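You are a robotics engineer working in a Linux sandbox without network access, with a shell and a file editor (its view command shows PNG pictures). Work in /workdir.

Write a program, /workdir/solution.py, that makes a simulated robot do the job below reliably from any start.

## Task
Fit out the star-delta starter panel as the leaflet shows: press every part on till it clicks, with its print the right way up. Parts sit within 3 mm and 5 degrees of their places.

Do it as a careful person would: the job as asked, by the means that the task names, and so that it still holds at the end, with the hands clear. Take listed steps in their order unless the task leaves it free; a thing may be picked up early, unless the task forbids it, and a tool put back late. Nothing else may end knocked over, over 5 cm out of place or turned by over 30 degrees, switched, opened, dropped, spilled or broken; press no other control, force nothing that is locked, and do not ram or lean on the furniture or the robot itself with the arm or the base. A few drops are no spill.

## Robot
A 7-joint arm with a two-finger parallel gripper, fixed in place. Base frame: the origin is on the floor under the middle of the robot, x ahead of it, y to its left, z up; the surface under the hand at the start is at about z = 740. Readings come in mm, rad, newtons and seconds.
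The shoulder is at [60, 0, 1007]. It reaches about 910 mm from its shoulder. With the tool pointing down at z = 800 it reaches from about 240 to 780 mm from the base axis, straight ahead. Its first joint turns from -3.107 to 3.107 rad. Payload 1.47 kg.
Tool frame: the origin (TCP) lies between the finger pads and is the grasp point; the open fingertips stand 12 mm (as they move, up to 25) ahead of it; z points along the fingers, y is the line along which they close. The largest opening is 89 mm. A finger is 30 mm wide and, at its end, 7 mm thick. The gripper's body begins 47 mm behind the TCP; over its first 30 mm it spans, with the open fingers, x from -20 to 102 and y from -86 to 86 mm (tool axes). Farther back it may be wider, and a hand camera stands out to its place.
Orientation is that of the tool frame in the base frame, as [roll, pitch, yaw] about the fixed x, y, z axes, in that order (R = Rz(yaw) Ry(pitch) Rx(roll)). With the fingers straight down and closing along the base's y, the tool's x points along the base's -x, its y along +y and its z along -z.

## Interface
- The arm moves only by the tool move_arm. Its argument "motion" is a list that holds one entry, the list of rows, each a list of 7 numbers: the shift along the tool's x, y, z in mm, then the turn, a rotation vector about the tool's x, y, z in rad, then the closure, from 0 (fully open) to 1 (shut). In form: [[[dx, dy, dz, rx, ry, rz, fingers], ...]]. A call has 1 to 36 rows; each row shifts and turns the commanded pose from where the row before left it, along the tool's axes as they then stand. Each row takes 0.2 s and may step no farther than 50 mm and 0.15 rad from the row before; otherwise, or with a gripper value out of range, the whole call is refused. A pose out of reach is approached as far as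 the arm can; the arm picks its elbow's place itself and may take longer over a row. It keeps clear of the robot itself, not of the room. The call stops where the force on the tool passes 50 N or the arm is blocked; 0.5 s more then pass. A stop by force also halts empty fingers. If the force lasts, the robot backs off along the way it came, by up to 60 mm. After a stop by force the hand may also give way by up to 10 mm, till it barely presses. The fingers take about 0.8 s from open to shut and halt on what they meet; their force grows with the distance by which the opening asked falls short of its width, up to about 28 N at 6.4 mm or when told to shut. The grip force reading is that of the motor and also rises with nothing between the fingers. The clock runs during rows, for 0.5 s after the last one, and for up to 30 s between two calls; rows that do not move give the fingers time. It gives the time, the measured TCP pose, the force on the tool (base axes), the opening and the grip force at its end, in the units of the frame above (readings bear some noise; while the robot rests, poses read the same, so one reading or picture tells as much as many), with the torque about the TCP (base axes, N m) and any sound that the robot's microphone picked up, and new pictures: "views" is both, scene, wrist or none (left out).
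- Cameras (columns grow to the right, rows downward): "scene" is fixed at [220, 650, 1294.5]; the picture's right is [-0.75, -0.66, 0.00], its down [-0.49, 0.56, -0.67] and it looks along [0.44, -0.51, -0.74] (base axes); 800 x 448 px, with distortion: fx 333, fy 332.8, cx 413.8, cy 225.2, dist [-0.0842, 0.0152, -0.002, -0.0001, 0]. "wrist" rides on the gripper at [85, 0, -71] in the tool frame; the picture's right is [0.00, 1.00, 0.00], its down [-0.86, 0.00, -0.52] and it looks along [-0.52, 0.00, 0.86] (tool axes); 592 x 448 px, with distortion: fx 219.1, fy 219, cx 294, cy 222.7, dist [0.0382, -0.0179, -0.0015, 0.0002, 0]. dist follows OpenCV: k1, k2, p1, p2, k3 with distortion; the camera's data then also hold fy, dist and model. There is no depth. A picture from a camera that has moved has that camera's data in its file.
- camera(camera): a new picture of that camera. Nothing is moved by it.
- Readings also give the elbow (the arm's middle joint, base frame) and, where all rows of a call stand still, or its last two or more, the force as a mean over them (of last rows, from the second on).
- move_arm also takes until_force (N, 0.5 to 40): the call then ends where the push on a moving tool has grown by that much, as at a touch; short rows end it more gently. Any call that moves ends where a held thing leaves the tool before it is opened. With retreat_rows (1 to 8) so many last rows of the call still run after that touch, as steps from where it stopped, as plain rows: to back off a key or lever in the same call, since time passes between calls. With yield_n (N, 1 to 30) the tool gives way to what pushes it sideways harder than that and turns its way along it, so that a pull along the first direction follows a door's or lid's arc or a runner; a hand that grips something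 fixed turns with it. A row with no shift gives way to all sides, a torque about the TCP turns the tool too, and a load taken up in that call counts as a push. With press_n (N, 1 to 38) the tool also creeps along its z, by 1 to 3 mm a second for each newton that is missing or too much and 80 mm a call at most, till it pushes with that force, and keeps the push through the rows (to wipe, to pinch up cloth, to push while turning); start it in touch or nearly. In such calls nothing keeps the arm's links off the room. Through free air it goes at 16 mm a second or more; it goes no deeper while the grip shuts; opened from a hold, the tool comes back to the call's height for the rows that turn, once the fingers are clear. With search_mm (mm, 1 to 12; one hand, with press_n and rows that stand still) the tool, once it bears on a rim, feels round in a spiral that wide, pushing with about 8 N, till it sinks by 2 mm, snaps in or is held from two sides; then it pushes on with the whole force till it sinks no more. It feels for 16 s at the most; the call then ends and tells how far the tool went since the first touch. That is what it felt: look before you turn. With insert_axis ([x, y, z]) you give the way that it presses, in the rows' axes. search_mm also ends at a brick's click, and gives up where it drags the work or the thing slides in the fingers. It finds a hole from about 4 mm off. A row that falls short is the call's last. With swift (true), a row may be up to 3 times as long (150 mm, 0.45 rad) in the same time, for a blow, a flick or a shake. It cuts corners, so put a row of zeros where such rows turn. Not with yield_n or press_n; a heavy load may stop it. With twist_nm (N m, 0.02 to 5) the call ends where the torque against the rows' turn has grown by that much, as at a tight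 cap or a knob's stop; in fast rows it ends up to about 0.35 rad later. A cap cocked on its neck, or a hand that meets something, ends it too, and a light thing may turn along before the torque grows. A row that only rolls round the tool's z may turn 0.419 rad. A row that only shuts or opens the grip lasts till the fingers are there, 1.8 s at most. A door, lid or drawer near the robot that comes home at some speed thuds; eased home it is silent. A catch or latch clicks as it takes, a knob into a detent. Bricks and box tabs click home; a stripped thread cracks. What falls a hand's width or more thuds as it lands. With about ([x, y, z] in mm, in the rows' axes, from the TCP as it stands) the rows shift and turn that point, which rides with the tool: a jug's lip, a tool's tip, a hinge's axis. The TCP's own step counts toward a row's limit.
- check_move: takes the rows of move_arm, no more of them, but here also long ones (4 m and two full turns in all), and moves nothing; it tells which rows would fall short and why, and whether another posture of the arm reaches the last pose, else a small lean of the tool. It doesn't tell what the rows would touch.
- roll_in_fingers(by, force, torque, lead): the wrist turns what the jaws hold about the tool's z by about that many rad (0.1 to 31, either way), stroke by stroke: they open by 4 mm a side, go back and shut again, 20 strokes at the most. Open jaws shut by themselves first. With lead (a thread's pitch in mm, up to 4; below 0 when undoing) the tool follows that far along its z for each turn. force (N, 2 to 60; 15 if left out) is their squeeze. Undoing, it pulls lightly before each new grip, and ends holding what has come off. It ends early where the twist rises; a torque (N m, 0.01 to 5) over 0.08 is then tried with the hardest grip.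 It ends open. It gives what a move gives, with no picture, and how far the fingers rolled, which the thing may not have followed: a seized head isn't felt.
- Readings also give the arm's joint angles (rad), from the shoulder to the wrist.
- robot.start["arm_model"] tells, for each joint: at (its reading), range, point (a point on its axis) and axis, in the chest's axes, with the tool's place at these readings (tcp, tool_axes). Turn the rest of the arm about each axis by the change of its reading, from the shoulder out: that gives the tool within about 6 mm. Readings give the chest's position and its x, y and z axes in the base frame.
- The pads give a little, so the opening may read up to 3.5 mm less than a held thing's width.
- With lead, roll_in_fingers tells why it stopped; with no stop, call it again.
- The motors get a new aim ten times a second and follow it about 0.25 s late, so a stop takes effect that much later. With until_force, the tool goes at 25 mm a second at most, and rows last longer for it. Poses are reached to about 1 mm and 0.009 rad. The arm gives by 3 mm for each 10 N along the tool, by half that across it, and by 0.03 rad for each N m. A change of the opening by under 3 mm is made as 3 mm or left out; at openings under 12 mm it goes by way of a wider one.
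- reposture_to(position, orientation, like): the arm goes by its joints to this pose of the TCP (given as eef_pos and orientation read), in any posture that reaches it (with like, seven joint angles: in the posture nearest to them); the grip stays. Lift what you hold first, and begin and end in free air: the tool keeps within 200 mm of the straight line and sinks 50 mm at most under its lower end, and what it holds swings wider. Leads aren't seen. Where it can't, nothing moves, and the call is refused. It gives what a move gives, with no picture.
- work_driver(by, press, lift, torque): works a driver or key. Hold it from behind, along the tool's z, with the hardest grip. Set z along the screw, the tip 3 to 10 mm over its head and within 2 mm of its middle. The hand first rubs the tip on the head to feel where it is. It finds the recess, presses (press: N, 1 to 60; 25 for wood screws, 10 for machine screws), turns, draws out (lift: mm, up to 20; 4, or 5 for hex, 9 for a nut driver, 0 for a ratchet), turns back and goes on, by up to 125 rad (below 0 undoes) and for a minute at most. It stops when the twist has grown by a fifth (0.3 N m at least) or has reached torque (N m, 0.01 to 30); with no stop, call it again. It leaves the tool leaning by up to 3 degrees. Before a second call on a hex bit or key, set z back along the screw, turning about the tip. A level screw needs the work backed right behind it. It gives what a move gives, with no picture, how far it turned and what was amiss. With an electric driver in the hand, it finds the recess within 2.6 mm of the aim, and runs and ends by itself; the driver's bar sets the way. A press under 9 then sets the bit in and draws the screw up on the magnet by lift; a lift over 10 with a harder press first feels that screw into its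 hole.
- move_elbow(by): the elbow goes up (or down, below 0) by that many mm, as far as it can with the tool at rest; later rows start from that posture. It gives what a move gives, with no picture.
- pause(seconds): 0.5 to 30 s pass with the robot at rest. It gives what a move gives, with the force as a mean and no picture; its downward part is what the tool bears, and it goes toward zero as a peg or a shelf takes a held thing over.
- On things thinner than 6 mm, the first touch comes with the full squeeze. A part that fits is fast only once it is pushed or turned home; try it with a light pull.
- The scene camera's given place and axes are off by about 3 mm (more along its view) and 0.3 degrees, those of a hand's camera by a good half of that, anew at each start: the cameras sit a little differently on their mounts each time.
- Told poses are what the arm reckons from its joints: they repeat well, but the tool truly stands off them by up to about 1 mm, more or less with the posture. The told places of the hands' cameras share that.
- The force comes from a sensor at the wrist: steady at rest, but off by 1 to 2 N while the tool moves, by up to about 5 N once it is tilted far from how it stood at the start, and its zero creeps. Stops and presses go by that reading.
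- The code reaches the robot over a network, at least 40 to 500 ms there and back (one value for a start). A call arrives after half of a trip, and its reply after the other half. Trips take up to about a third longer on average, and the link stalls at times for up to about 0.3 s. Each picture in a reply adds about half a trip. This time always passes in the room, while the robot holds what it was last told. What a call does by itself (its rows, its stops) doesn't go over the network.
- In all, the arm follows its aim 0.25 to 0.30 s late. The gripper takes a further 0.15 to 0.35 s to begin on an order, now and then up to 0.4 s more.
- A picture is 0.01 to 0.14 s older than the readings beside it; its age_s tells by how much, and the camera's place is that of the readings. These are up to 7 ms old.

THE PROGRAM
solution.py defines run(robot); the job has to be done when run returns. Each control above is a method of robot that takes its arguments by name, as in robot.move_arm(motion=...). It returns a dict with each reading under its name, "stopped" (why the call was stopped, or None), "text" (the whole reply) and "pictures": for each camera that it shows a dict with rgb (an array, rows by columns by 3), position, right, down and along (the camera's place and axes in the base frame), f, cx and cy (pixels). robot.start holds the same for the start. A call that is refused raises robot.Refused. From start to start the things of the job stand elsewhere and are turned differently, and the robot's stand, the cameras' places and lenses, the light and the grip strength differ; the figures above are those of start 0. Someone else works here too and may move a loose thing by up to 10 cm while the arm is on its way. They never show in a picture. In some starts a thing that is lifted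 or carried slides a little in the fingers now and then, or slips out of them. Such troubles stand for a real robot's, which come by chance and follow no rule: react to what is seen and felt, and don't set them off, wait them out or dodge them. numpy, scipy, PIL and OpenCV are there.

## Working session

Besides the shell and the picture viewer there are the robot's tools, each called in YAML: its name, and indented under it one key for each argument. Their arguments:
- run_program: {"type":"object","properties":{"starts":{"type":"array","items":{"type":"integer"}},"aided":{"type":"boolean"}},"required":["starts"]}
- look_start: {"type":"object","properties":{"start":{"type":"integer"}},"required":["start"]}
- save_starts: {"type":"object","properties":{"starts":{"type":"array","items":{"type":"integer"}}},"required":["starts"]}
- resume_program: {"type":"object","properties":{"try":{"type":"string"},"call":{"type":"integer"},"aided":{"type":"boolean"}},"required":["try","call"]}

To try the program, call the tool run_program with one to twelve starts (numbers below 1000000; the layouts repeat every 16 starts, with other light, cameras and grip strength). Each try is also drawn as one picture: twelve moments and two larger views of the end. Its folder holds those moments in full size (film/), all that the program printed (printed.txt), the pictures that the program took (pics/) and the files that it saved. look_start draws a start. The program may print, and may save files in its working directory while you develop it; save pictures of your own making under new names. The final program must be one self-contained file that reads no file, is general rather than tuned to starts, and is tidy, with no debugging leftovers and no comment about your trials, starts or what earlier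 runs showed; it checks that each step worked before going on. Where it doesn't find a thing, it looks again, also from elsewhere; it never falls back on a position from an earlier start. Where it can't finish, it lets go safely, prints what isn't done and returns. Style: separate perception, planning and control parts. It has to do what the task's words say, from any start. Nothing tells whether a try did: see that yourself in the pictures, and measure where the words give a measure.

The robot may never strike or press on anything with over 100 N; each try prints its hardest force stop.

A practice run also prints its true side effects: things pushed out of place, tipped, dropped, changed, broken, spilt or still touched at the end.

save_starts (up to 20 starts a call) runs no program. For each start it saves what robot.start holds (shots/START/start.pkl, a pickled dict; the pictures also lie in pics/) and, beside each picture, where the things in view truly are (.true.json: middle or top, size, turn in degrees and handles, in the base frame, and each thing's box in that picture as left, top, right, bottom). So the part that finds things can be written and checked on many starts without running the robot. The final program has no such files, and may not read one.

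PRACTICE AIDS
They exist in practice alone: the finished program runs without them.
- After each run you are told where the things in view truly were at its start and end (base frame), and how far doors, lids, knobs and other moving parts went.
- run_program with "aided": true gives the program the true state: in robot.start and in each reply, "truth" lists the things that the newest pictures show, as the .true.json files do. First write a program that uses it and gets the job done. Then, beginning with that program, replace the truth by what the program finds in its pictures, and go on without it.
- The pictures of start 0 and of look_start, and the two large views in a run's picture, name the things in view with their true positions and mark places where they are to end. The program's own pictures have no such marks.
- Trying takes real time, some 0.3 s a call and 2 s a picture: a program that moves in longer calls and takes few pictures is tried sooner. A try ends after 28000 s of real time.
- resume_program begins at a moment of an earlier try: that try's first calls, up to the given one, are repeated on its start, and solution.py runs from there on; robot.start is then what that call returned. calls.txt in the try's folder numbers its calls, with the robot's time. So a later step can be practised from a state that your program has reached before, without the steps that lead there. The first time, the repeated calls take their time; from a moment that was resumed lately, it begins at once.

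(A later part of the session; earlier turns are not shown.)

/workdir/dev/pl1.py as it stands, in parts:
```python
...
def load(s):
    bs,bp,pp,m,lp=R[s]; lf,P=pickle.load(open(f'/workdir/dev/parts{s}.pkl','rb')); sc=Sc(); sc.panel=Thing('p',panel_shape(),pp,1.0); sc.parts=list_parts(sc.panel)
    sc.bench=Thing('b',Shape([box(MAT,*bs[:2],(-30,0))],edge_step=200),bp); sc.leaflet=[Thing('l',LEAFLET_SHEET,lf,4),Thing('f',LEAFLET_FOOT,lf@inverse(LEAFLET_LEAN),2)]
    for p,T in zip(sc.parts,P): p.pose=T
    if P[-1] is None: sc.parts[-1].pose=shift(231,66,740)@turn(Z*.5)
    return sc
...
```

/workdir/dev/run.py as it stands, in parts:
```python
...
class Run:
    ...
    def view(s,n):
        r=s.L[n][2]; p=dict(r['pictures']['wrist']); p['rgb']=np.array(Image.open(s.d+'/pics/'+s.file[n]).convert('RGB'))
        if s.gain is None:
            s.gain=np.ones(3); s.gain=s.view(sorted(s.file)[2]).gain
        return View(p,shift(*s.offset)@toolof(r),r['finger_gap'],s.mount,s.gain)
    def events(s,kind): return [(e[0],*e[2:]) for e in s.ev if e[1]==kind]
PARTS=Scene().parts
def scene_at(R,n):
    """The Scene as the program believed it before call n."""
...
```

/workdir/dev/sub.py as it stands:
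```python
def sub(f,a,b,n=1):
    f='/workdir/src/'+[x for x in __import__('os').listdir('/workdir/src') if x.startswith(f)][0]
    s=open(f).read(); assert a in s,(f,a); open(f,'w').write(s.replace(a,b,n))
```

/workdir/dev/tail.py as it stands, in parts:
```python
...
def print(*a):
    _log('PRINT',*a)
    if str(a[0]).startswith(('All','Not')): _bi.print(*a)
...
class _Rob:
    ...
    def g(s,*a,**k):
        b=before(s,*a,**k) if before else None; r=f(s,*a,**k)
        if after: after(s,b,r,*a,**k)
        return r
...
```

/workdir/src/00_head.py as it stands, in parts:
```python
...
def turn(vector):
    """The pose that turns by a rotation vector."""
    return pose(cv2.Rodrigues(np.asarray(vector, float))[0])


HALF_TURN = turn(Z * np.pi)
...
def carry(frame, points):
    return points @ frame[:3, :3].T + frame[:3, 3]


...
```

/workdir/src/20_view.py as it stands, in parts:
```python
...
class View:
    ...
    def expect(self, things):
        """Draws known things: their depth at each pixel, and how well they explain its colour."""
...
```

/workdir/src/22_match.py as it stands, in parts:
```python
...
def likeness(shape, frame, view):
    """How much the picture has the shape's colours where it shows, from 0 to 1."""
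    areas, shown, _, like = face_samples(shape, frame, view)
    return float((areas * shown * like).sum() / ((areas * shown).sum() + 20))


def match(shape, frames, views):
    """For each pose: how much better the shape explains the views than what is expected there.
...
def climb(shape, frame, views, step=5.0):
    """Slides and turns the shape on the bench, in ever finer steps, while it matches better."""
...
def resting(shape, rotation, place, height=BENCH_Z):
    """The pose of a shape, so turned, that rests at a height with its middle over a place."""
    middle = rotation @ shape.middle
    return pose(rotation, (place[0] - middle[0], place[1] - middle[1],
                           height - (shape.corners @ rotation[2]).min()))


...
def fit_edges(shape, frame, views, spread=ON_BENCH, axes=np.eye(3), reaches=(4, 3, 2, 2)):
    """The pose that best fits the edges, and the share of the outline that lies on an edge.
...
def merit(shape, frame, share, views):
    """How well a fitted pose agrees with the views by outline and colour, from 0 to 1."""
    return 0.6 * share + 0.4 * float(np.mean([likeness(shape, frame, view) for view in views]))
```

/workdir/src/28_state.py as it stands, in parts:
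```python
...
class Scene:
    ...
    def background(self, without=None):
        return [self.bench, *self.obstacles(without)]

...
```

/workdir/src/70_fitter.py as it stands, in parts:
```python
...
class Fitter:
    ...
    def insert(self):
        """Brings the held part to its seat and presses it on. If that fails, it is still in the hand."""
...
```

```bash
cd /workdir && cat > dev/n2.py <<'E'
import sys,pickle,glob,numpy as np
rows=[]
for d in sorted(glob.glob('/workdir/runs/014_start*')):
    L=[];f=open(d+'/replies.pkl','rb')
    while True:
        try: n,k,r=pickle.load(f)
        except Exception: break
        if isinstance(r,dict): L.append((k,r))
    for i,(k,r) in enumerate(L):
        if 'press_n' in k and 'snap' in r['text'] and 'press_n' not in L[i+1][0]:
            p=np.array(r['eef_pos']); u=p[:2]-(60,0); rad=np.linalg.norm(u); u/=rad
            e,o,up=(L[i+j][1] for j in (1,2,3))
            rows.append((k['press_n'],rad,r['ft_force'][2],np.dot(e['ft_force'][:2],u),e['ft_force'][2],np.dot(np.array(e['eef_pos'])[:2]-p[:2],u),np.dot(np.array(o['eef_pos'])[:2]-p[:2],u),np.dot(np.array(up['eef_pos'])[:2]-p[:2],u),up['eef_pos'][2]-o['eef_pos'][2]))
A=np.array(rows); np.set_printoptions(precision=1,suppress=True,linewidth=150)
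print('F n | rad Fz_press Frad_ease Fz_ease d_ease d_open d_rise rise')
for F in np.unique(A[:,0]):
    B=A[A[:,0]==F]; print(F,len(B),B[:,1:].mean(0),'sd',B[:,1:].std(0))
print(A[A[:,0]>=34])
E
python dev/n2.py; grep -h "PRESSED \(plug-in\|top\)" runs/01[124]_start*/log.txt | sed 's/^#[0-9]* [0-9]*s PRESSED //' | sort | sed 's/plug-in //; s/ off .*//; s/touch //'
```

```text
F n | rad Fz_press Frad_ease Fz_ease d_ease d_open d_rise rise
8.0 2 [504.4   5.6   2.8  -1.1  -0.   -0.5  -0.3 100.2] sd [85.8  2.2  0.5  0.2  0.   0.1  0.2  0.7]
14.0 4 [420.8  12.2   4.3  -2.   -0.1  -0.1  -2.1  99.7] sd [3.9 1.  0.8 1.2 0.  0.  0.6 1.1]
21.0 40 [445.4  19.4   7.2   0.9  -0.2  -0.2  -3.7  97.2] sd [63.3  1.   2.   2.3  0.3  0.3  0.5  1.5]
28.0 63 [424.1  25.8  10.5  -0.1  -0.2  -0.2  -5.   96.3] sd [78.4  1.6  1.9  3.6  0.4  0.4  0.6  2.1]
34.0 24 [357.7  30.9  14.3  -4.5  -0.1   0.   -6.   97.1] sd [47.2  1.7  1.7  3.3  0.1  0.1  0.6  1.4]
38.0 1 [337.3  31.3  18.9 -10.   -0.1   0.1  -6.1  19.1] sd [0. 0. 0. 0. 0. 0. 0. 0.]
[[ 34.  418.2  33.1  13.7   2.2  -0.2  -0.1  -6.1  95.5]
 [ 38.  337.3  31.3  18.9 -10.   -0.1   0.1  -6.1  19.1]
 [ 34.  309.7  31.8  14.6  -7.2  -0.1   0.   -6.1  98.4]
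 [ 34.  303.1  32.8  17.4  -9.7  -0.1   0.   -6.7  99.2]
 [ 34.  346.6  30.9  13.   -4.2  -0.1   0.1  -6.1  96.9]
 [ 34.  343.   29.8  15.1  -5.1  -0.1   0.   -6.6  97.6]
 [ 34.  350.   29.8  15.5  -5.7  -0.1   0.   -6.2  97.3]
 [ 34.  366.7  31.8  15.7  -4.8  -0.2  -0.1  -5.6  97.8]
 [ 34.  296.   30.9  16.   -6.5  -0.1   0.1  -6.9  98.2]
 [ 34.  438.7  30.9  13.   -0.7   0.    0.1  -6.5  93.8]
 [ 34.  321.5  27.7  14.3  -7.1  -0.1   0.   -5.3  97.9]
 [ 34.  354.4  31.4  13.5  -3.6  -0.1   0.1  -6.   96.7]
 [ 34.  434.8  32.7  13.7   0.3   0.    0.   -6.5  94.8]
 [ 34.  406.3  28.6  13.   -0.5   0.    0.   -5.3  97.2]
 [ 34.  375.1  31.5  15.3  -2.1  -0.1   0.   -5.5  96.7]
 [ 34.  344.7  33.7  11.6  -3.1  -0.1   0.   -6.1  98.3]
 [ 34.  447.8  30.6  11.5   1.1  -0.1   0.1  -7.5  93.7]
 [ 34.  337.3  29.5  12.   -4.2  -0.    0.   -4.7  97.9]
 [ 34.  295.5  31.6  17.9 -10.2  -0.1   0.   -5.9  98.1]
 [ 34.  303.4  33.2  15.5  -7.9  -0.2  -0.2  -6.1  98.4]
 [ 34.  410.3  27.6  15.8  -6.4   0.    0.1  -5.5  96.4]
 [ 34.  396.9  28.5  12.   -1.7  -0.1   0.1  -5.7  96.6]
 [ 34.  355.5  30.1  13.9  -6.7  -0.1   0.1  -6.   97.6]
 [ 34.  325.   31.8  14.3  -7.   -0.1   0.   -5.2  97.8]
 [ 34.  303.3  30.4  14.6  -6.8  -0.1   0.   -6.3  98.6]]
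relay False 6.7 8:5.7 S10:6.1 14:5.1 21:3.4
relay False 7.6 8:6.1 S10:6.8 14:5.1 21:3.4
relay True 6.8 8:5.6 14:3.5 21:-0.3
relay True 6.8 8:5.6 S10:6.2 14:3.8 21:-0.1
relay True 7.1 8:5.3 S10:3.6 14:3.0 21:-0.6
relay True 7.1 8:5.6 14:5.1 21:3.6 28:-0.5
relay True 7.2 8:5.7 14:5.1 21:3.2 N 28:-0.6
relay True 7.4 8:5.6 14:5.1 21:3.3 N 28:-0.5
relay True 7.4 8:5.6 S10:6.1 14:5.2 21:3.5 28:0.1
relay True 7.5 8:6.0 14:5.4 21:3.9 N 28:3.4 N 34:-0.4
relay True 7.5 8:6.2 14:5.3 21:3.4 N 28:-0.2
relay True 7.5 8:6.2 14:5.5 21:3.9 28:-0.0
relay True 7.6 8:5.2 14:3.3 21:-0.8
relay True 7.7 8:6.1 14:5.3 21:3.5 28:-0.2
relay True 7.7 8:6.2 14:5.5 21:3.8 N 28:3.0 34:-0.8
relay True 7.8 8:6.0 14:5.1 21:3.4 28:-0.2
relay True 7.8 8:6.1 14:5.6 21:3.8 N 28:-0.3
relay True 7.9 8:5.7 S10:6.3 14:4.6 21:3.0 28:-0.5
relay True 7.9 8:5.9 14:4.2 21:0.2
relay True 7.9 8:6.2 14:5.5 21:4.1 28:0.2
relay True 8.0 8:5.7 14:3.9 21:-0.1
relay True 8.2 8:6.0 S10:6.4 14:5.1 21:3.6 28:-0.1
relay True 8.5 8:5.7 14:4.0 21:-0.0
timer False 6.5 8:6.5 14:6.5 21:6.5 28:6.5 N 34:5.9 38:-1.0
timer True 6.4 8:5.5 14:4.9 21:3.5 N 28:-0.8
timer True 6.6 8:5.8 S10:3.5 14:3.4 21:0.8
timer True 7.1 8:5.6 S10:5.6 14:4.8 21:3.1 28:-0.6
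timer True 7.1 8:5.8 14:3.5 21:-0.1
timer True 7.4 8:5.8 S10:4.0 14:3.8 21:0.2
timer True 7.5 8:5.7 14:3.4 21:-0.1
timer True 7.6 8:5.0 14:3.4 21:-0.5
timer True 7.6 8:5.9 14:5.2 21:3.6 N 28:-0.7
timer True 7.7 8:5.4 14:3.8 21:-0.2
timer True 7.7 8:5.5 14:5.0 21:2.8 N 28:-0.5
timer True 7.7 8:5.8 14:5.3 21:3.7 28:-0.5
timer True 7.7 8:5.9 14:5.3 N 21:3.5 28:-0.4
timer True 7.8 8:6.0 S10:5.6 14:5.1 21:3.0 28:0.1
timer True 7.9 8:5.2 14:3.5 21:-0.3
timer True 7.9 8:6.5 14:6.0 21:4.5 28:0.4
timer True 8.0 8:6.0 14:5.2 21:3.3 N 28:-0.8
timer True 8.1 8:5.9 S10:4.1 14:3.7 21:0.3
timer True 8.2 8:5.9 14:3.9 21:-0.1
timer True 8.2 8:6.0 14:4.6 21:0.2
timer True 8.2 8:6.2 14:5.4 21:3.4 N 28:-0.4
timer True 8.3 8:6.4 14:4.5 21:0.6
top False 8.3 8:6.7 N 14:7.6 21:5.7 N 28:1.5 N 34:-0.5 N 38:-0.7
```

```bash
cd /workdir && grep -n "INK plug-in timer\|TAKE plug-in timer\|GRIP plug-in timer\|SLID\|PRESSED timer base" runs/014_start18/log.txt | cut -c1-150 | tail -24; cat > dev/n3.py <<'E'
import sys; sys.path.insert(0,'dev')
from run import *
R=Run('014_start18'); ims=[]
for n in (574,577,579,581):
    if n in R.file:
        im=np.array(Image.open(R.d+'/pics/'+R.file[n]).convert('RGB')); ims.append(cv2.resize(im[110:350,170:420],None,fx=2,fy=2,interpolation=cv2.INTER_CUBIC))
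print([n for n in R.file if 570<n<595])
Image.fromarray(np.hstack(ims)).save('v/n3.png')
E
python dev/n3.py
```

```text
347:#248 624s SLID [-2.3  3.2 12.9] 483
498:#350 859s PRESSED timer base True touch 4.5 8:1.7 14:1.6 21:1.5 28:0.5 off [-0.5 -0.8  0.5] [ 0.1 -0.   0. ]
797:#543 1326s TAKE plug-in timer up[1. 0. 0.] w 48.0 axis 1 tilt 20 at [725. 348. 760.]
803:#547 1340s GRIP plug-in timer q0.60 d0.9 err [ 0.1 -0.1  0. ]
813:#555 1358s TAKE plug-in timer up[0. 0. 1.] w 48.0 axis 1 tilt 40 at [564. 313. 760.]
822:#561 1376s GRIP plug-in timer q0.48 d1.4 err [-0.2  0.3 -0.2]
837:#573 1401s TAKE plug-in timer MOUNT w 48.0 axis 1 tilt 0 at [564. 313. 773.]
840:#574 1404s INK plug-in timer 0.65 
844:#577 1412s GRIP plug-in timer q0.58 d0.8 err [ 0.1 -0.3  0.2]
848:#579 1419s INK plug-in timer 0.05 
852:#581 1423s INK plug-in timer -0.03 
892:#611 1486s TAKE plug-in timer up[1. 0. 0.] w 52.5 axis 2 tilt 30 at [614.  60. 764.]
898:#615 1498s GRIP plug-in timer q0.78 d0.7 err [-0.6  0.   0. ]
908:#623 1515s TAKE plug-in timer up[0. 0. 1.] w 48.0 axis 1 tilt 30 at [524. 313. 760.]
914:#627 1528s GRIP plug-in timer q0.73 d2.2 err [-0.3  0.4 -0.1]
924:#635 1545s TAKE plug-in timer MOUNT w 48.0 axis 1 tilt 0 at [524. 313. 773.]
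927:#636 1548s INK plug-in timer 0.73 
931:#639 1556s GRIP plug-in timer q0.74 d0.7 err [-0.7 -0.4 -0.1]
935:#641 1563s INK plug-in timer 0.71 
939:#643 1567s INK plug-in timer 0.74 
[574, 577, 579, 581]
```

View /workdir/v/n3.png

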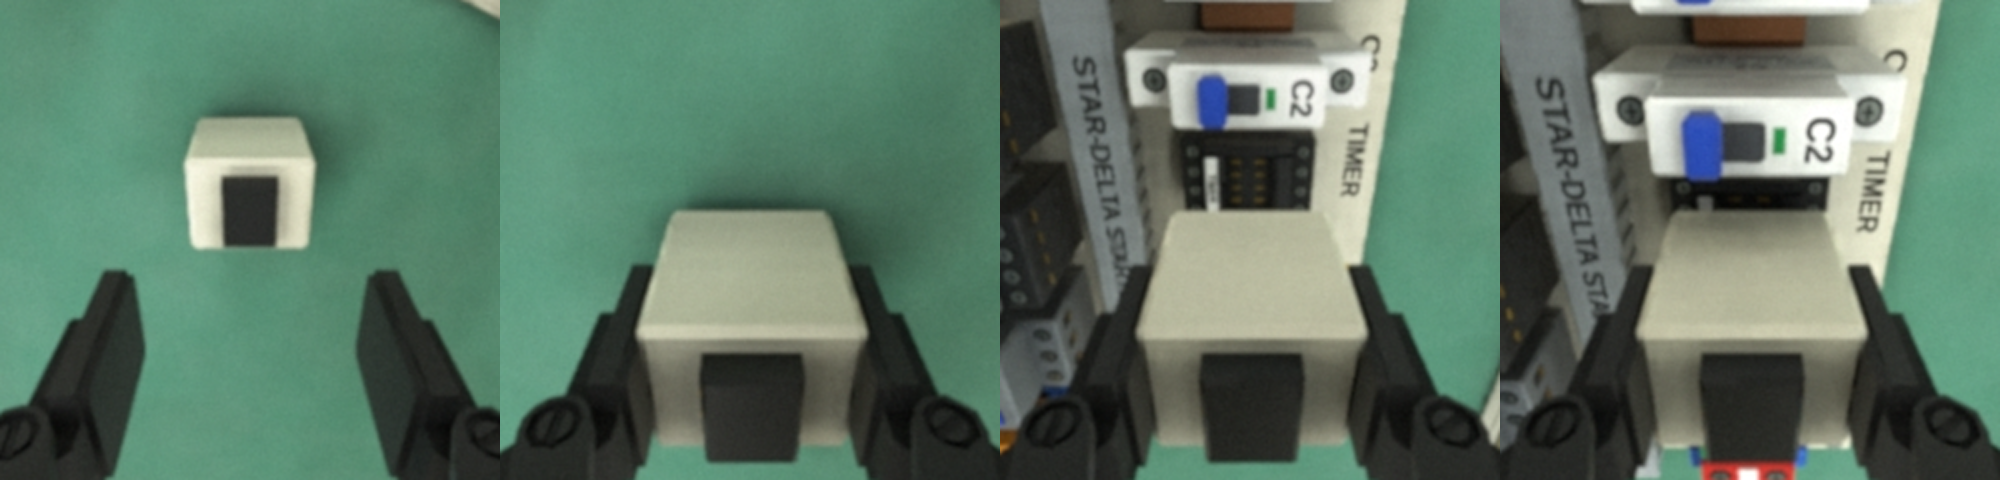

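```bash
cd /workdir; cat src/22_match.py src/26_print.py src/13_lettering.py; sed -n '/def find_parts/,$p' src/24_scene.py
```

```text
# ======================================================================
# Perception: matching a shape by its colours, roughly
# ======================================================================

COVER_COST = 0.15


def face_samples(shape, frames, view):
    """For each pose and face sample: its area toward the eye, whether it shows, its pixel, and its likeness."""
    frames = np.float32(frames).reshape(-1, 4, 4)
    eyes = ((view.eye - frames[:, :3, 3])[:, None] @ frames[:, :3, :3])[:, 0]
    facing = eyes @ shape.face_normal.T - (shape.face_point * shape.face_normal).sum(1)
    facing /= np.linalg.norm(eyes - shape.middle, axis=1)[:, None]
    used = facing.max(0) > 0
    points = np.float32(np.c_[shape.face_point[used], np.ones(used.sum())])
    scaled = np.float32(view.matrix) @ frames @ points.T
    distance = np.maximum(scaled[:, 2], 1)
    cells = (np.clip(scaled[:, 1] / distance + 0.5, 0, view.height - 1).astype(np.int32) * view.width
             + np.clip(scaled[:, 0] / distance + 0.5, 0, view.width - 1).astype(np.int32))
    sides = np.abs(frames[:, 2, :3] @ np.float32(shape.face_normal[used].T)) < 0.5
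    like = LIKENESS.take((2 * shape.face_paint[used] + sides) * LIKENESS.shape[2] + view.codes.take(cells))
    shown = (view.depth.take(cells) > distance - 3) & (distance > NEAREST)
    return np.maximum(facing[:, used], 0) * shape.face_area[used], shown, cells, like


def shown_share(shape, frame, view):
    areas, shown, _, _ = face_samples(shape, frame, view)
    return float((areas * shown).sum() / areas.sum())


def likeness(shape, frame, view):
    """How much the picture has the shape's colours where it shows, from 0 to 1."""
    areas, shown, _, like = face_samples(shape, frame, view)
    return float((areas * shown * like).sum() / ((areas * shown).sum() + 20))


def match(shape, frames, views):
    """For each pose: how much better the shape explains the views than what is expected there.

    Gives that gain and the area seen, both in square mm as a mean over the views.
    """
    gain, area = np.zeros(len(frames)), np.zeros(len(frames))
    for view in views:
        areas, shown, cells, like = face_samples(shape, frames, view)
        areas *= shown
        gain += (areas * (like - view.explained.take(cells) - COVER_COST)).sum(1)
        area += areas.sum(1)
    return gain / max(len(views), 1), area / max(len(views), 1)


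def slid(frame, pivot, moves):
    """The frame moved on the bench by each (x, y, turn about a pivot)."""
    cosine, sine = np.cos(moves[:, 2]), np.sin(moves[:, 2])
    changes = np.tile(np.eye(4), (len(moves), 1, 1))
    changes[:, :2, :2] = np.stack([cosine, -sine, sine, cosine], 1).reshape(-1, 2, 2)
    changes[:, :2, 3] = pivot[:2] - changes[:, :2, :2] @ pivot[:2] + moves[:, :2]
    return changes @ frame


def gains_of(shape, frames, views):
    return np.concatenate([match(shape, frames[k:k + 200], views)[0] for k in range(0, len(frames), 200)])


def best_of(shape, frame, moves, views):
    """The best matching of these moves of the frame on the bench, and its gain."""
    frames = slid(frame, carry(frame, shape.middle), moves)
    gains = gains_of(shape, frames, views)
    return frames[gains.argmax()], float(gains.max())


def climb(shape, frame, views, step=5.0):
    """Slides and turns the shape on the bench, in ever finer steps, while it matches better."""
    moves = mesh(*[(0, -1, 1)] * 3) * (1, 1, 1.3 / shape.radius)
    for _ in range(16):
        former = frame
        frame, gain = best_of(shape, frame, step * moves, views)
        if np.allclose(frame, former):
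            step /= 2
            if step < 0.8:
                break
    return frame, gain


def resting(shape, rotation, place, height=BENCH_Z):
    """The pose of a shape, so turned, that rests at a height with its middle over a place."""
    middle = rotation @ shape.middle
    return pose(rotation, (place[0] - middle[0], place[1] - middle[1],
                           height - (shape.corners @ rotation[2]).min()))


def views_of(point, views, count=4):
    """The nearest views that show a point."""
    showing = [view for view in views if view.shows(point + mesh((-15, 15), (-15, 15), (0,)), 30).all()]
    return sorted(showing, key=lambda view: np.linalg.norm(view.eye - point))[:count]


# ======================================================================
# Perception: fitting a shape to its edges, finely
# ======================================================================

ON_BENCH = np.array([20.0, 20.0, 1e-3, 1e-5, 1e-5, 0.5])
EDGE_NOISE = 2.0


def outline(shape, frame, view):
    """The shape's outlines and print borders that the view shows.

    Gives their points, and the outward normals of the planes through edge and
    eye, in the base frame.
    """
    eye = carry(inverse(frame), view.eye)
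    sight = unit(eye - shape.edge_point)
    first, second = (sight * shape.edge_first).sum(1), (sight * shape.edge_second).sum(1)
    flat = shape.flat[shape.edge_box]
    index = np.flatnonzero(np.where(flat, first > 0.25, first * second < 0))
    one, two, flat = shape.edge_first[index], shape.edge_second[index], flat[index, None]
    outward = unit(np.cross(np.cross(one, two), sight[index]))
    outward *= np.sign((outward * np.where(flat, two, one + two)).sum(1))[:, None]
    cut = np.where(((outward * (one - two)).sum(1) < 0)[:, None], one, two)
    points = shape.edge_point[index] - np.where(flat, 0, shape.edge_bevel[index, None] * cut)
    clear = ~shape.hides(shape.edge_point[index] + 0.3 * np.where(flat, one, outward), eye)
    points, outward = carry(frame, points), outward @ frame[:3, :3].T
    two_pixels = 2 * view.distances(points)[:, None] / view.lens[0, 0] * outward
    clear &= view.shows(points + two_pixels, 12) & view.shows(points - two_pixels, 12)
    return points[clear], outward[clear]


def edge_offsets(view, points, outward, reach):
    """How far outward of each point the picture has an edge (px), px per mm, and how clear it is."""
    pixels = view.project(points)
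    normal = unit((outward @ view.frame[:3, :3])[:, :2])
    scale = ((view.project(points + 0.1 * outward) - pixels) * normal).sum(1) / 0.1
    steps = np.arange(-reach - 1.5, reach + 1.6, 0.5)
    line = pixels[:, None] + steps[None, :, None] * normal[:, None]
    along = normal[:, None, ::-1] * [1, -1]
    profile = view.colours(np.concatenate([line - along, line, line + along]))
    profile = profile.reshape(3, len(points), len(steps), 3).mean(0)
    slope = np.linalg.norm(profile[:, 2:] - profile[:, :-2], axis=2)
    steps = steps[1:-1]
    peak = (slope[:, 1:-1] >= slope[:, :-2]) & (slope[:, 1:-1] >= slope[:, 2:])
    merit = peak * np.sqrt(slope[:, 1:-1]) * np.exp(-0.5 * (steps[1:-1] / reach) ** 2)
    best = merit.argmax(1) + 1
    before, top, after = (slope[np.arange(len(points)), best + k] for k in (-1, 0, 1))
    found = steps[best] + 0.25 * (before - after) / np.minimum(before - 2 * top + after, -1e-3)
    clarity = (merit.max(1) > 0) * top ** 2 / (top ** 2 + 12.0 ** 2)
    return np.clip(found, -reach - 1, reach + 1), scale, clarity


def edge_equations(shape, frame, view, reach, pivot):
    """Per edge sample: px per unit of shift and of turn about a pivot, the offset, and a weight."""
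    points, outward = outline(shape, frame, view)
    if len(points) == 0:
        return np.zeros((0, 6)), np.zeros(0), np.zeros(0)
    offsets, scale, clarity = edge_offsets(view, points, outward, reach)
    clarity *= view.on_edges(points + (offsets / scale)[:, None] * outward, outward) > 0.2
    slopes = np.hstack([outward, np.cross(points - pivot, outward)]) * scale[:, None]
    return slopes, offsets, clarity / (1 + (offsets / (0.35 * reach)) ** 2) ** 2 / EDGE_NOISE ** 2


def fit_edges(shape, frame, views, spread=ON_BENCH, axes=np.eye(3), reaches=(4, 3, 2, 2)):
    """The pose that best fits the edges, and the share of the outline that lies on an edge.

    spread tells how far the pose may be off, as shifts along the axes and turns about them.
    """
    basis = np.kron(np.eye(2), axes) * spread
    total, share = np.zeros(6), 0.0
    for reach in reaches:
        pivot = carry(frame, shape.middle)
        equations = [edge_equations(shape, frame, view, reach, pivot) for view in views]
        slopes, offsets, weights = (np.concatenate(column) for column in zip(*equations))
        slopes = slopes @ basis
        change = np.linalg.solve(slopes.T @ (slopes * weights[:, None]) + np.eye(6),
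                                 slopes.T @ (weights * offsets) - total)
        total += change
        move = basis @ change
        frame = shift(*move[:3]) @ turned_about(frame, pivot, move[3:])
        share = float(((np.abs(offsets) < 1.2) & (weights > 0.01)).sum() / max(len(offsets), 20))
    return frame, share


def fit_widely(shape, frame, views, axes, reach, swing, spread):
    """Fits a shape that may have moved by reach in the plane of the first two axes, and turned by swing in it.

    Gives the best pose and its merit.
    """
    step = 1.7 * max(min(view.distances(frame[:3, 3]) for view in views), 2 * NEAREST) / views[0].lens[0, 0]
    offsets, angles = spaced(-reach, reach, step), spaced(-swing, swing, 1.6 * step / shape.radius)
    shifts = mesh(offsets, offsets) @ axes[:, :2].T
    turned = [turned_about(frame, carry(frame, shape.middle), angle * axes[:, 2]) for angle in angles]
    scores = np.zeros((len(turned), len(shifts)))
    for (score, each), view in itertools.product(zip(scores, turned), views):
        points, outward = (column[::2] for column in outline(shape, each, view))
        score += view.on_edges(points + shifts[:, None], outward).sum(1) / (len(points) + 8)
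    peaks = ndimage.maximum_filter(scores.reshape(len(angles), len(offsets), -1), 5).reshape(scores.shape) == scores
    best = np.unravel_index(np.argsort(-scores * peaks, axis=None)[:5], scores.shape)
    starts = [frame] + [shift(*shifts[column]) @ turned[row] for row, column in zip(*best)]
    fits = [fit_edges(shape, start, views, spread, axes, (3, 2, 2)) for start in starts]
    return max(((each, merit(shape, each, share, views)) for each, share in fits), key=lambda fit: fit[1])


def displacement(shape, first, second):
    """How far the shape's corners move at most from one pose to another."""
    return float(np.linalg.norm(carry(first, shape.corners) - carry(second, shape.corners), axis=1).max())


def merit(shape, frame, share, views):
    """How well a fitted pose agrees with the views by outline and colour, from 0 to 1."""
    return 0.6 * share + 0.4 * float(np.mean([likeness(shape, frame, view) for view in views]))


# ======================================================================
# Perception: which way up a print is
# ======================================================================

def print_score(lettering, frame, view):
    """From about 1 where a print stands as the pose has it, to -1 where it is upside down; 0 if it is hidden."""
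    shown = view.shows(carry(frame, lettering.points), 1)
    shown &= shown[::-1]
    if shown.mean() < 0.7:
        return 0.0
    offsets = mesh(*[np.arange(-1.2, 1.3, 0.4)] * 2, (0,))
    colours = view.colours(view.project(carry(frame, lettering.points[shown] + offsets[:, None])))
    seen, tones = np.sqrt(np.maximum(colours @ (0.6, 0.4, 0), 0)), lettering.tones[shown]
    seen, tones = unit(seen - seen.mean(1, keepdims=True)), unit(tones - tones.mean())
    return float(((seen @ tones).max() - (seen @ tones[::-1]).max()) / (1 - tones @ tones[::-1]))


class Lettering:
    """The print on a part's top, as tones at points that lie the same after a half turn.

    Each line is (text, width, y span, 1 for light or -1 for dark). With no text it is a plain bar.
    """

    STEP = 0.4

    def __init__(self, height, *lines):
        half = np.max([(width / 2, np.abs(span).max()) for _, width, span, _ in lines], 0) + 0.8
        xs, ys = (spaced(-size, size, self.STEP) for size in half)
        tones, used = np.zeros((len(xs), len(ys))), np.zeros((len(xs), len(ys)), bool)
        for text, width, (low, high), tone in lines:
            across, up = np.abs(xs) < width / 2, (ys > low) & (ys < high)
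            tones[np.ix_(across, up)] = tone * self._ink(text, across.sum(), up.sum())[::-1].T
            used[np.ix_(np.abs(xs) < width / 2 + 0.8, (ys > low - 0.8) & (ys < high + 0.8))] = True
        used |= used[::-1, ::-1]
        self.points = mesh(xs, ys, (height,))[used.ravel()]
        self.tones = ndimage.gaussian_filter(tones, 1.2)[used]

    @staticmethod
    def _ink(text, columns, rows):
        if not text:
            return np.ones((rows, columns))
        sheet = Image.new("L", (40 * len(text), 70))
        ImageDraw.Draw(sheet).text((5, 5), text, 255, ImageFont.load_default(40), stroke_width=1)
        return np.asarray(sheet.crop(sheet.getbbox()).resize((columns, rows), Image.BOX)) / 255
def find_parts(lost, known, views):
    """Gives poses to the lost parts that rest on the bench. The first known things are the bench and the panel."""
    for view in views:
        view.expect(known)
    shapes = list(dict.fromkeys(part.shape for part in lost))
    spots = [(spot, views_of(spot, views)) for spot in odd_spots(known[0], views)]
    guesses = [guesses_at(spot, shapes, near) for spot, near in spots]
    gains = np.array([[guess[part.shape][1] for guess in guesses] for part in lost]).reshape(len(lost), -1)
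    pairs = sorted(zip(*linear_sum_assignment(gains, maximize=True)), key=lambda pair: -gains[pair])
    found = []
    for row, column in pairs:
        part, near = lost[row], spots[column][1]
        frame, _ = guesses[column][part.shape]
        if frame is None or agreement(Thing("", part.shape, frame), near) < 0.2:
            continue
        points = carry(frame, part.shape.face_point)
        if known[1].spans(carry(frame, part.shape.middle)) or any(other.distance(points).min() < -4 for other in found):
            continue
        part.pose, _ = fit_edges(part.shape, frame, near, reaches=(2.5, 2, 2))
        found.append(part)
    return found
```

```bash
cd /workdir && cat src/12_models.py | sed -n '/def timer/,$p' | head -50; grep -n "Lettering\|lettering" src/16_parts.py; sed -n '/^class Part/,/^def list_parts/p' src/16_parts.py; sed -n '/^class Shape/,$p' src/10_shapes.py
```

```text
def timer_shape():
    return Shape([box(BLACK, 27, 20, (0, 7.5)), box(CREAM, 39.7, 48, (7.5, 60), 2),
                  box(WHITE, 19, 19, (60, 66), (1, 1, 4)), box(BLACK, 36, 44, (60, 60))])


def relay_shape():
    return Shape([box(BLACK, 21.6, 16.4, (0, 7.3)), box(BLACK, 28, 22, (7.3, 12)),
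                  box(ORANGE, 28, 22, (12, 42.2)), box(WHITE, 22.4, 13, (42.2, 42.2))])


def auxiliary_shape():
    return Shape([box(WHITE, 44, 40, (0, 26)), box(BLACK, 44, 15.6, (26, 31.8), 0.5)])


def panel_shape():
    boxes = [box(CREAM, 330, 250, (0, PLATE_TOP), 0.3), box(GREY, 294.5, 23.7, (PLATE_TOP, 35.2), 0.3)]
    for y, slots in SLOTS.items():
        across = about(y, RAIL_WIDTH - 0.3)
        boxes.append(box(SLATE, 310, across, (PLATE_TOP, RAIL_TOP), 0))
        sides = [middle + side * (width / 2 + 0.6) for middle, width in slots for side in (-1, 1)]
        sides = [sides[0] - 7, *sides, sides[-1] + 7]
        for left, right in zip(sides[::2], sides[1::2]):
            slope = min(2.8, (right - left) / 2 - 0.4)
            boxes += [box(ORANGE, (left, right), across, (RAIL_TOP, 17), 0),
                      box(ORANGE, (left + slope, right - slope), across, (17, 21.2), 0)]
    boxes += [box(paint, about(x, 14.4), (98.3, 120.1), (PLATE_TOP, PLATE_TOP), 0)
              for (x, _), paint in zip(SLOTS[FAR_RAIL][4:], TERMINAL_PAINTS.values())]
    return Shape(boxes, edge_step=4, face_count=1500)
29:    lettering looks the same both ways up.
35:    lettering: Lettering = None
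78:    def on_rail(name, step, shape, rail, slot, tip_height, lettering=None):
80:        return Part(name, shape, step=step, host=panel, seat=seat, tip_height=tip_height, lettering=lettering)
82:    def plugged(name, shape, host, height, tip_height, lettering):
83:        return Part(name, shape, step=5, host=host, seat=shift(z=height), tip_height=tip_height, lettering=lettering)
86:        toggle = Lettering(72, ("", width - 8, (-13, -4), -1))
90:        label = Lettering(28.5, ("", width - 11, (-17, -13), 1))
94:        lettering = Lettering(80, (rating, widths[0], (-17.5, -12.3), -1),
96:        return on_rail(name, 4, shape, NEAR_RAIL, slot, 54, lettering)
115:        on_rail("overload relay", 4, overload_shape(), NEAR_RAIL, 3, 45, Lettering(69, ("", 36, (-17, -13), 1))),
118:                Lettering(42.2, ("RELAY", 18, (0.8, 4.8), -1), ("220 V", 15, (-4.8, -0.8), -0.55))),
120:                Lettering(60, ("TIMER  0 - 30 s", 30.5, (-20.6, -17.3), 1))),
122:                Lettering(32, ("2 NO + 2 NC", 32.8, (-2.4, 2.4), 1))),
class Part(Thing):
    """A part to be mounted.

    seat is its place on its host, which is the panel or another part. The
    fingers take it along y with their tips at tip_height. A part with no
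    lettering looks the same both ways up.
    """
    step: int = 0
    host: Thing = None
    seat: np.ndarray = None
    tip_height: float = 0.0
    lettering: Lettering = None
    print_votes: float = 0.0
    mounted: bool = False
    last_seen: np.ndarray = None

    def forget(self):
        self.last_seen, self.pose, self.print_votes = self.middle, None, 0.0

    @property
    def plugged(self):
        return isinstance(self.host, Part)

    @property
    def width(self):
        """Its width where the fingers take it for mounting."""
        return 2 * self.shape.solid_high[self.shape.solid_high[:, 2] > self.tip_height + 1, 1].max()

    @property
    def rim_height(self):
        """The height up to which it has that width."""
        return self.shape.solid_high[2 * self.shape.solid_high[:, 1] == self.width, 2].max()

    @property
    def place(self):
        return self.host.pose @ self.seat

    @property
    def middle(self):
        return carry(self.pose, self.shape.middle)

    @property
    def upright(self):
        return self.pose[2, 2] > 0.99

    @property
    def in_seat(self):
        """Whether it stands in its seat, the right way round, clicked or not."""
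        error = inverse(self.place) @ self.pose
        return np.hypot(*error[:2, 3]) < 3 and error[2, 3] < (9 if self.plugged else 4.5) and error[0, 0] > 0.996


def list_parts(panel):
class Shape:
    """Boxes, with samples of their edges and faces for matching against pictures."""

    def __init__(self, boxes, edge_step=2.0, face_count=300):
        self.low, self.high, self.paint, self.bevel = (np.array(c) for c in zip(*boxes))
        self.flat = (self.high - self.low).min(1) == 0
        self.solid_low, self.solid_high = self.low[~self.flat], self.high[~self.flat]
        self.boxes = np.stack([self.solid_low, self.solid_high], 1)
        self.least, self.most = self.solid_low.min(0), self.solid_high.max(0)
        self.middle, self.size = (self.least + self.most) / 2, self.most - self.least
        self.radius = float(np.linalg.norm(self.size)) / 2
        self.corners = np.concatenate([mesh(*zip(low, high)) for low, high
                                       in zip(self.solid_low, self.solid_high)])
        self._sample_edges(edge_step)
        self._sample_faces(np.sqrt(2 * self.size @ np.roll(self.size, 1) / face_count))

    @cached_property
    def volumes(self):
        return (self.solid_high - self.solid_low).prod(1)

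    @cached_property
    def centroid(self):
        return self.volumes @ self.boxes.mean(1) / self.volumes.sum()

    @cached_property
    def rests(self):
        """The turns in which it can rest on a level top, but for those a half turn about its z away."""
        hull = ConvexHull(self.corners)
        heights = -(hull.equations @ np.r_[self.centroid, 1])
        normals = [-Z]
        for normal, height in zip(hull.equations[:, :3], heights):
            foot = np.r_[self.centroid + (height - 0.01) * normal, 1]
            stable = (hull.equations @ foot).max() < 0
            if stable and normal[:2].min() > -0.01 and (np.array(normals) @ normal).max() < 0.995:
                normals.append(normal)
        return [facing_up(-normal) for normal in normals]

    def columns(self, axis, step):
        """A grid of lines along an axis: a point on each, and where it enters and leaves the solid."""
        spans = [spaced(low, high, step) for low, high in zip(self.least, self.most)]
        spans[axis] = [0.0]
        points = mesh(*spans)
        within = (points[:, None] > self.solid_low) & (points[:, None] < self.solid_high)
        within = np.delete(within, axis, 2).all(2)
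        enter = np.where(within, self.solid_low[:, axis], np.inf).min(1)
        leave = np.where(within, self.solid_high[:, axis], -np.inf).max(1)
        hit = within.any(1)
        return points[hit], enter[hit], leave[hit]

    def distance(self, points):
        """Distance of points from the solid; below zero inside it."""
        points = points[:, None]
        excess = np.maximum(self.solid_low - points, points - self.solid_high)
        outside = np.sqrt((np.maximum(excess, 0) ** 2).sum(2))
        return (outside + np.minimum(excess.max(2), 0)).min(1)

    def hides(self, points, eye):
        """Whether the solid lies between each point and the eye."""
        way = eye - points
        way = np.where(np.abs(way) < 1e-6, 1e-6, way)[:, None]
        near = (self.solid_low - points[:, None]) / way
        far = (self.solid_high - points[:, None]) / way
        enter, leave = np.minimum(near, far).max(2), np.maximum(near, far).min(2)
        return ((enter < leave) & (leave > 0) & (enter < 1)).any(1)

    def _sample_edges(self, step):
        """Edge points with the normals of their two faces; a print's own normal comes first."""
        rows = []
        for index, (low, high) in enumerate(zip(self.low, self.high)):
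            for along, first, second in itertools.permutations(range(3)):
                if self.flat[index] and low[first] != high[first]:
                    continue
                if not self.flat[index] and first > second or high[along] - low[along] < 4:
                    continue
                inset = 0.8 + self.bevel[index, [first, second]].max()
                places = spaced(low[along] + inset, high[along] - inset, step)
                for side1, side2 in itertools.product((-1, 1), repeat=2):
                    points = np.zeros((len(places), 3))
                    points[:, along] = places
                    points[:, first] = (high if side1 > 0 else low)[first]
                    points[:, second] = (high if side2 > 0 else low)[second]
                    one, two = side1 * np.eye(3)[first], side2 * np.eye(3)[second]
                    bare = self.distance(points + 0.4 * one - 0.8 * two) > 0
                    if not self.flat[index]:
                        bare &= self.distance(points + 0.4 * two - 0.8 * one) > 0
                    rows += [(p, one, two, self.bevel[index, along], index) for p in points[bare]]
        (self.edge_point, self.edge_first, self.edge_second,
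         self.edge_bevel, self.edge_box) = (np.array(c) for c in zip(*rows))

    def _sample_faces(self, step):
        """Points on the outer surface, with normal, area and paint."""
        parts = []
        for index in np.flatnonzero(~self.flat):
            low, high = self.low[index], self.high[index]
            for axis, side in itertools.product(range(3), (-1, 1)):
                spans = [spaced(a, b, step) for a, b in zip(low, high)]
                spans[axis] = [(high if side > 0 else low)[axis]]
                points = mesh(*spans)
                normal = side * np.eye(3)[axis]
                area = np.prod(np.delete(high - low, axis)) / len(points)
                points = points[self.distance(points + 0.3 * normal) > 0]
                paint = np.full(len(points), self.paint[index])
                for other in np.flatnonzero(self.flat):
                    covered = ((points > self.low[other] - PRINT_THICKNESS)
                               & (points < self.high[other] + PRINT_THICKNESS)).all(1)
                    paint[covered] = self.paint[other]
                parts.append((points, np.tile(normal, (len(points), 1)),
                              np.full(len(points), area), paint))
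        (self.face_point, self.face_normal,
         self.face_area, self.face_paint) = (np.concatenate(c) for c in zip(*parts))
```

```bash
cd /workdir && cat > dev/n4.py <<'E'
import sys,time; sys.path.insert(0,'dev')
from run import *
import re
out=[]
for name in sys.argv[1:]:
    R=Run(name); takes=[(int(l.split()[0][1:]),l) for l in open(R.d+'/log.txt') if ' TAKE ' in l]
    refits=R.events('refit'); seen=set()
    for n0,l in takes:
        e=[e for e in refits if e[0]>n0][:1]
        if not e or e[0][0]>n0+5: continue
        n,i,T0,last,T=e[0]
        if T is None or last is None or n not in R.file: continue
        S=scene_at(R,n); p=S.parts[i]; v=R.view(n); v.expect(S.background(without=p)); sh=p.shape
        def score(F):
            F2,share=fit_edges(sh,F,[v],reaches=(3,2,2)); g,a=match(sh,F2[None],[v]); return merit(sh,F2,share,[v]),g[0],likeness(sh,F2,v)
        t=time.time(); base=score(T); alts=[]
        for ax in (X,Y):
            F=resting(sh,(T@turn(ax*np.pi))[:3,:3],carry(T,sh.middle)); F,_=climb(sh,F,[v],3.0); alts.append(score(F))
        b=max(alts); out.append((p.name,name[-7:],n,int(np.abs(T[2,:3]).argmax()),base,b,max(a[1] for a in alts),time.time()-t))
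pickle.dump(out,open('v/n4.pkl','wb'))
import collections
by=collections.defaultdict(list)
for o in out: by[(o[0].split()[-1] if 'base' not in o[0] else o[0],o[3]==2)].append(o)
for k,rows in sorted(by.items()):
    dm=np.array([r[4][0]-r[5][0] for r in rows]); dg=np.array([(r[4][1]-r[6])/max(abs(r[4][1]),1) for r in rows])
    print(k,len(rows),'dmerit',np.sort(dm)[:3].round(2),'dgain',np.sort(dg)[:3].round(2),'q',np.sort([r[4][0] for r in rows])[:3].round(2))
for o in out:
    if o[4][0]-o[5][0]<0.03: print(o[:4],np.round(o[4],2),np.round(o[5],2))
print(np.mean([o[-1] for o in out]))
E
python dev/n4.py 014_start{16,17,18,20,23,29,30,31}
```

```text
('block', False) 46 dmerit [0.36 0.37 0.39] dgain [0.3  0.31 0.31] q [0.87 0.87 0.9 ]
('block', True) 54 dmerit [0.16 0.18 0.18] dgain [0.36 0.37 0.37] q [0.82 0.83 0.85]
('breaker', False) 9 dmerit [0.42 0.47 0.48] dgain [0.35 0.38 0.41] q [0.85 0.85 0.87]
('breaker', True) 17 dmerit [0.42 0.44 0.44] dgain [0.54 0.54 0.56] q [0.83 0.87 0.88]
('contactor', False) 27 dmerit [0.39 0.51 0.52] dgain [0.69 0.71 0.72] q [0.83 0.84 0.85]
('contactor', True) 47 dmerit [0.47 0.47 0.47] dgain [0.84 0.85 0.86] q [0.81 0.81 0.82]
('relay', False) 22 dmerit [0.17 0.22 0.22] dgain [0.29 0.37 0.41] q [0.74 0.75 0.76]
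('relay', True) 25 dmerit [0.29 0.3  0.37] dgain [0.47 0.51 0.54] q [0.69 0.73 0.78]
('relay base', False) 1 dmerit [0.44] dgain [0.47] q [0.92]
('relay base', True) 12 dmerit [0.12 0.13 0.23] dgain [0.1  0.14 0.15] q [0.86 0.88 0.88]
('stop', False) 28 dmerit [0.29 0.3  0.32] dgain [0.47 0.48 0.5 ] q [0.81 0.81 0.82]
('stop', True) 16 dmerit [0.21 0.23 0.25] dgain [0.37 0.37 0.38] q [0.79 0.79 0.79]
('timer', False) 13 dmerit [-0.26 -0.09  0.11] dgain [-0.62 -0.24  0.05] q [0.66 0.73 0.86]
('timer', True) 16 dmerit [-0.33  0.26  0.32] dgain [-1.68  0.47  0.49] q [0.61 0.79 0.81]
('timer base', True) 12 dmerit [0.15 0.19 0.21] dgain [0.01 0.14 0.19] q [0.82 0.84 0.85]
('plug-in timer', 'start18', 544, 0) [   0.73 1388.02    0.68] [   0.82 1727.75    0.79]
('plug-in timer', 'start18', 558, 0) [   0.66 1170.41    0.62] [   0.92 1896.9     0.91]
('plug-in timer', 'start18', 574, 2) [  0.61 629.86   0.44] [   0.95 1689.92    0.89]
0.04308554400568423
```

```bash
cd /workdir && cat dev/sub.py && python - <<'E'
import sys; sys.path.insert(0,'dev')
from sub import sub
sub('22','''def displacement(shape, first, second):''','''def look_alike(shape, frame, view):
    """The best fitting of the other ways in which the shape could lie in that place, and its merit."""
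    fits = []
    for turned in Rotation.create_group("O").as_matrix():
        if turned[2, 2] < 0.5 and turned[:2, 2].sum() >= 0 or turned[1, 0] * turned[2, 2] > 0.5:
            start = resting(shape, frame[:3, :3] @ turned.T, carry(frame, shape.middle))
            each, share = fit_edges(shape, climb(shape, start, [view], 3.0)[0], [view], reaches=(3, 2, 2))
            fits.append((each, merit(shape, each, share, [view])))
    return max(fits, key=lambda fit: fit[1])


def displacement(shape, first, second):''')
E
python - <<'E'
from scipy.spatial.transform import Rotation
import numpy as np
G=np.round(Rotation.create_group("O").as_matrix()); H=np.diag([-1,-1,1])
sel=[t for t in G if t[2,2]<0.5 and t[:2,2].sum()>=0 or t[1,0]*t[2,2]>0.5]
print(len(sel)); 
cl=lambda t:min(tuple(t.T.ravel()),tuple((t.T@H).ravel()))
print(len({cl(t) for t in sel}), len({cl(t) for t in G}))
E
```

```text
def sub(f,a,b,n=1):
    f='/workdir/src/'+[x for x in __import__('os').listdir('/workdir/src') if x.startswith(f)][0]
    s=open(f).read(); assert a in s,(f,a); open(f,'w').write(s.replace(a,b,n))
13
11 12
```

```bash
cd /workdir && python - <<'E'
import sys,re; sys.path.insert(0,'dev')
from sub import sub
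s=open('src/22_match.py').read(); a=s.index('def look_alike'); b=s.index('def displacement')
s=s[:a]+'''def look_alike(shape, frame, view):
    """The best fitting of all ways in which the shape could rest square to a pose, and its merit."""
    level = frame[:2, np.abs(frame[2, :3]).argmin()]
    fits = []
    for rest, quarters in itertools.product(shape.rests, range(4)):
        rotation = turn(Z * (np.arctan2(level[1], level[0]) + quarters * np.pi / 2))[:3, :3] @ rest
        start, _ = climb(shape, resting(shape, rotation, carry(frame, shape.middle)), [view], 3.0)
        each, share = fit_edges(shape, start, [view], reaches=(3, 2, 2))
        fits.append((each, merit(shape, each, share, [view])))
    return max(fits, key=lambda fit: fit[1])


'''+s[b:]
open('src/22_match.py','w').write(s)
E
sed -n '/^def facing_up/,/^$/p' src/00_head.py src/10_shapes.py
cat > dev/n5.py <<'E'
import sys,time; sys.path.insert(0,'dev')
from run import *
out=[]
for name in sys.argv[1:]:
    R=Run(name); takes=[(int(l.split()[0][1:]),l) for l in open(R.d+'/log.txt') if ' TAKE ' in l]
    refits=R.events('refit')
    for n0,l in takes:
        e=[e for e in refits if e[0]>n0][:1]
        if not e or e[0][0]>n0+5: continue
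        n,i,T0,last,T=e[0]
        if T is None or last is None or n not in R.file: continue
        S=scene_at(R,n); p=S.parts[i]; v=R.view(n); v.expect(S.background(without=p)); sh=p.shape
        t=time.time(); F,q=look_alike(sh,T,v); d=min(displacement(sh,T,F),displacement(sh,T,F@HALF_TURN))
        out.append((p.name,name[-7:],n,last[1],q,d,displacement(sh,T,F),time.time()-t))
for o in out:
    if o[5]>2.5 and o[4]>o[3]-0.06 or o[4]>o[3]+0.04: print(o[:3],np.round(o[3:],2))
print(len(out),np.mean([o[-1] for o in out]),'same found',np.mean([o[5]<2.5 for o in out]))
print([(p.name,len(p.shape.rests)) for p in PARTS])
E
python dev/n5.py 014_start{16,17,18,20,23,29,30,31} 012_start{6,7,8,9,10,11,12,13}
```

```text
def facing_up(direction):
    """The shortest turn that brings a direction upward."""
    return Rotation.align_vectors([Z], [direction])[0].as_matrix()

('plug-in timer', 'start18', 544) [ 0.73  0.82 71.2  72.66  0.15]
('plug-in timer', 'start18', 558) [ 0.65  0.92 71.17 72.75  0.14]
('plug-in timer', 'start18', 574) [ 0.61  0.95 71.47 71.47  0.14]
('plug-in timer', 'start29', 556) [ 0.83  0.89  0.28 62.47  0.21]
('overload relay', 'start30', 500) [ 0.74  0.91  0.15 83.25  0.14]
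('overload relay', 'start31', 435) [ 0.7   0.86  0.13 83.26  0.14]
('right end stop', '_start7', 210) [ 0.65  0.9  51.4  51.4   0.14]
('right end stop', '_start7', 228) [ 0.9   0.93 57.23 57.23  0.12]
('right end stop', '_start7', 240) [ 0.79  0.83 14.69 14.69  0.15]
('right end stop', '_start7', 241) [ 0.73  0.8  15.21 15.21  0.15]
('main contactor', '_start7', 529) [0.63 0.61 3.27 3.27 0.23]
('left end stop', '_start9', 207) [ 0.87  0.94  0.6  53.55  0.12]
('overload relay', '_start9', 465) [ 0.72  0.87  0.25 83.33  0.13]
('plug-in relay', '_start9', 530) [ 0.8   0.86  0.48 35.87  0.1 ]
('plug-in relay', 'start12', 421) [ 0.77  0.82  0.47 36.01  0.11]
('right end stop', 'start13', 342) [0.8  0.81 3.14 3.14 0.12]
('delta contactor', 'start13', 606) [ 0.58  0.57 66.21 66.52  0.17]
711 0.15337402341067372 same found 0.909985935302391
[('yellow terminal block', 5), ('green terminal block', 5), ('red terminal block', 5), ('blue terminal block', 5), ('left end stop', 4), ('right end stop', 4), ('three-pole breaker', 5), ('control breaker', 5), ('timer base', 4), ('main contactor', 7), ('delta contactor', 5), ('star contactor', 5), ('overload relay', 5), ('relay base', 4), ('plug-in relay', 4), ('plug-in timer', 7), ('auxiliary block', 5)]
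```

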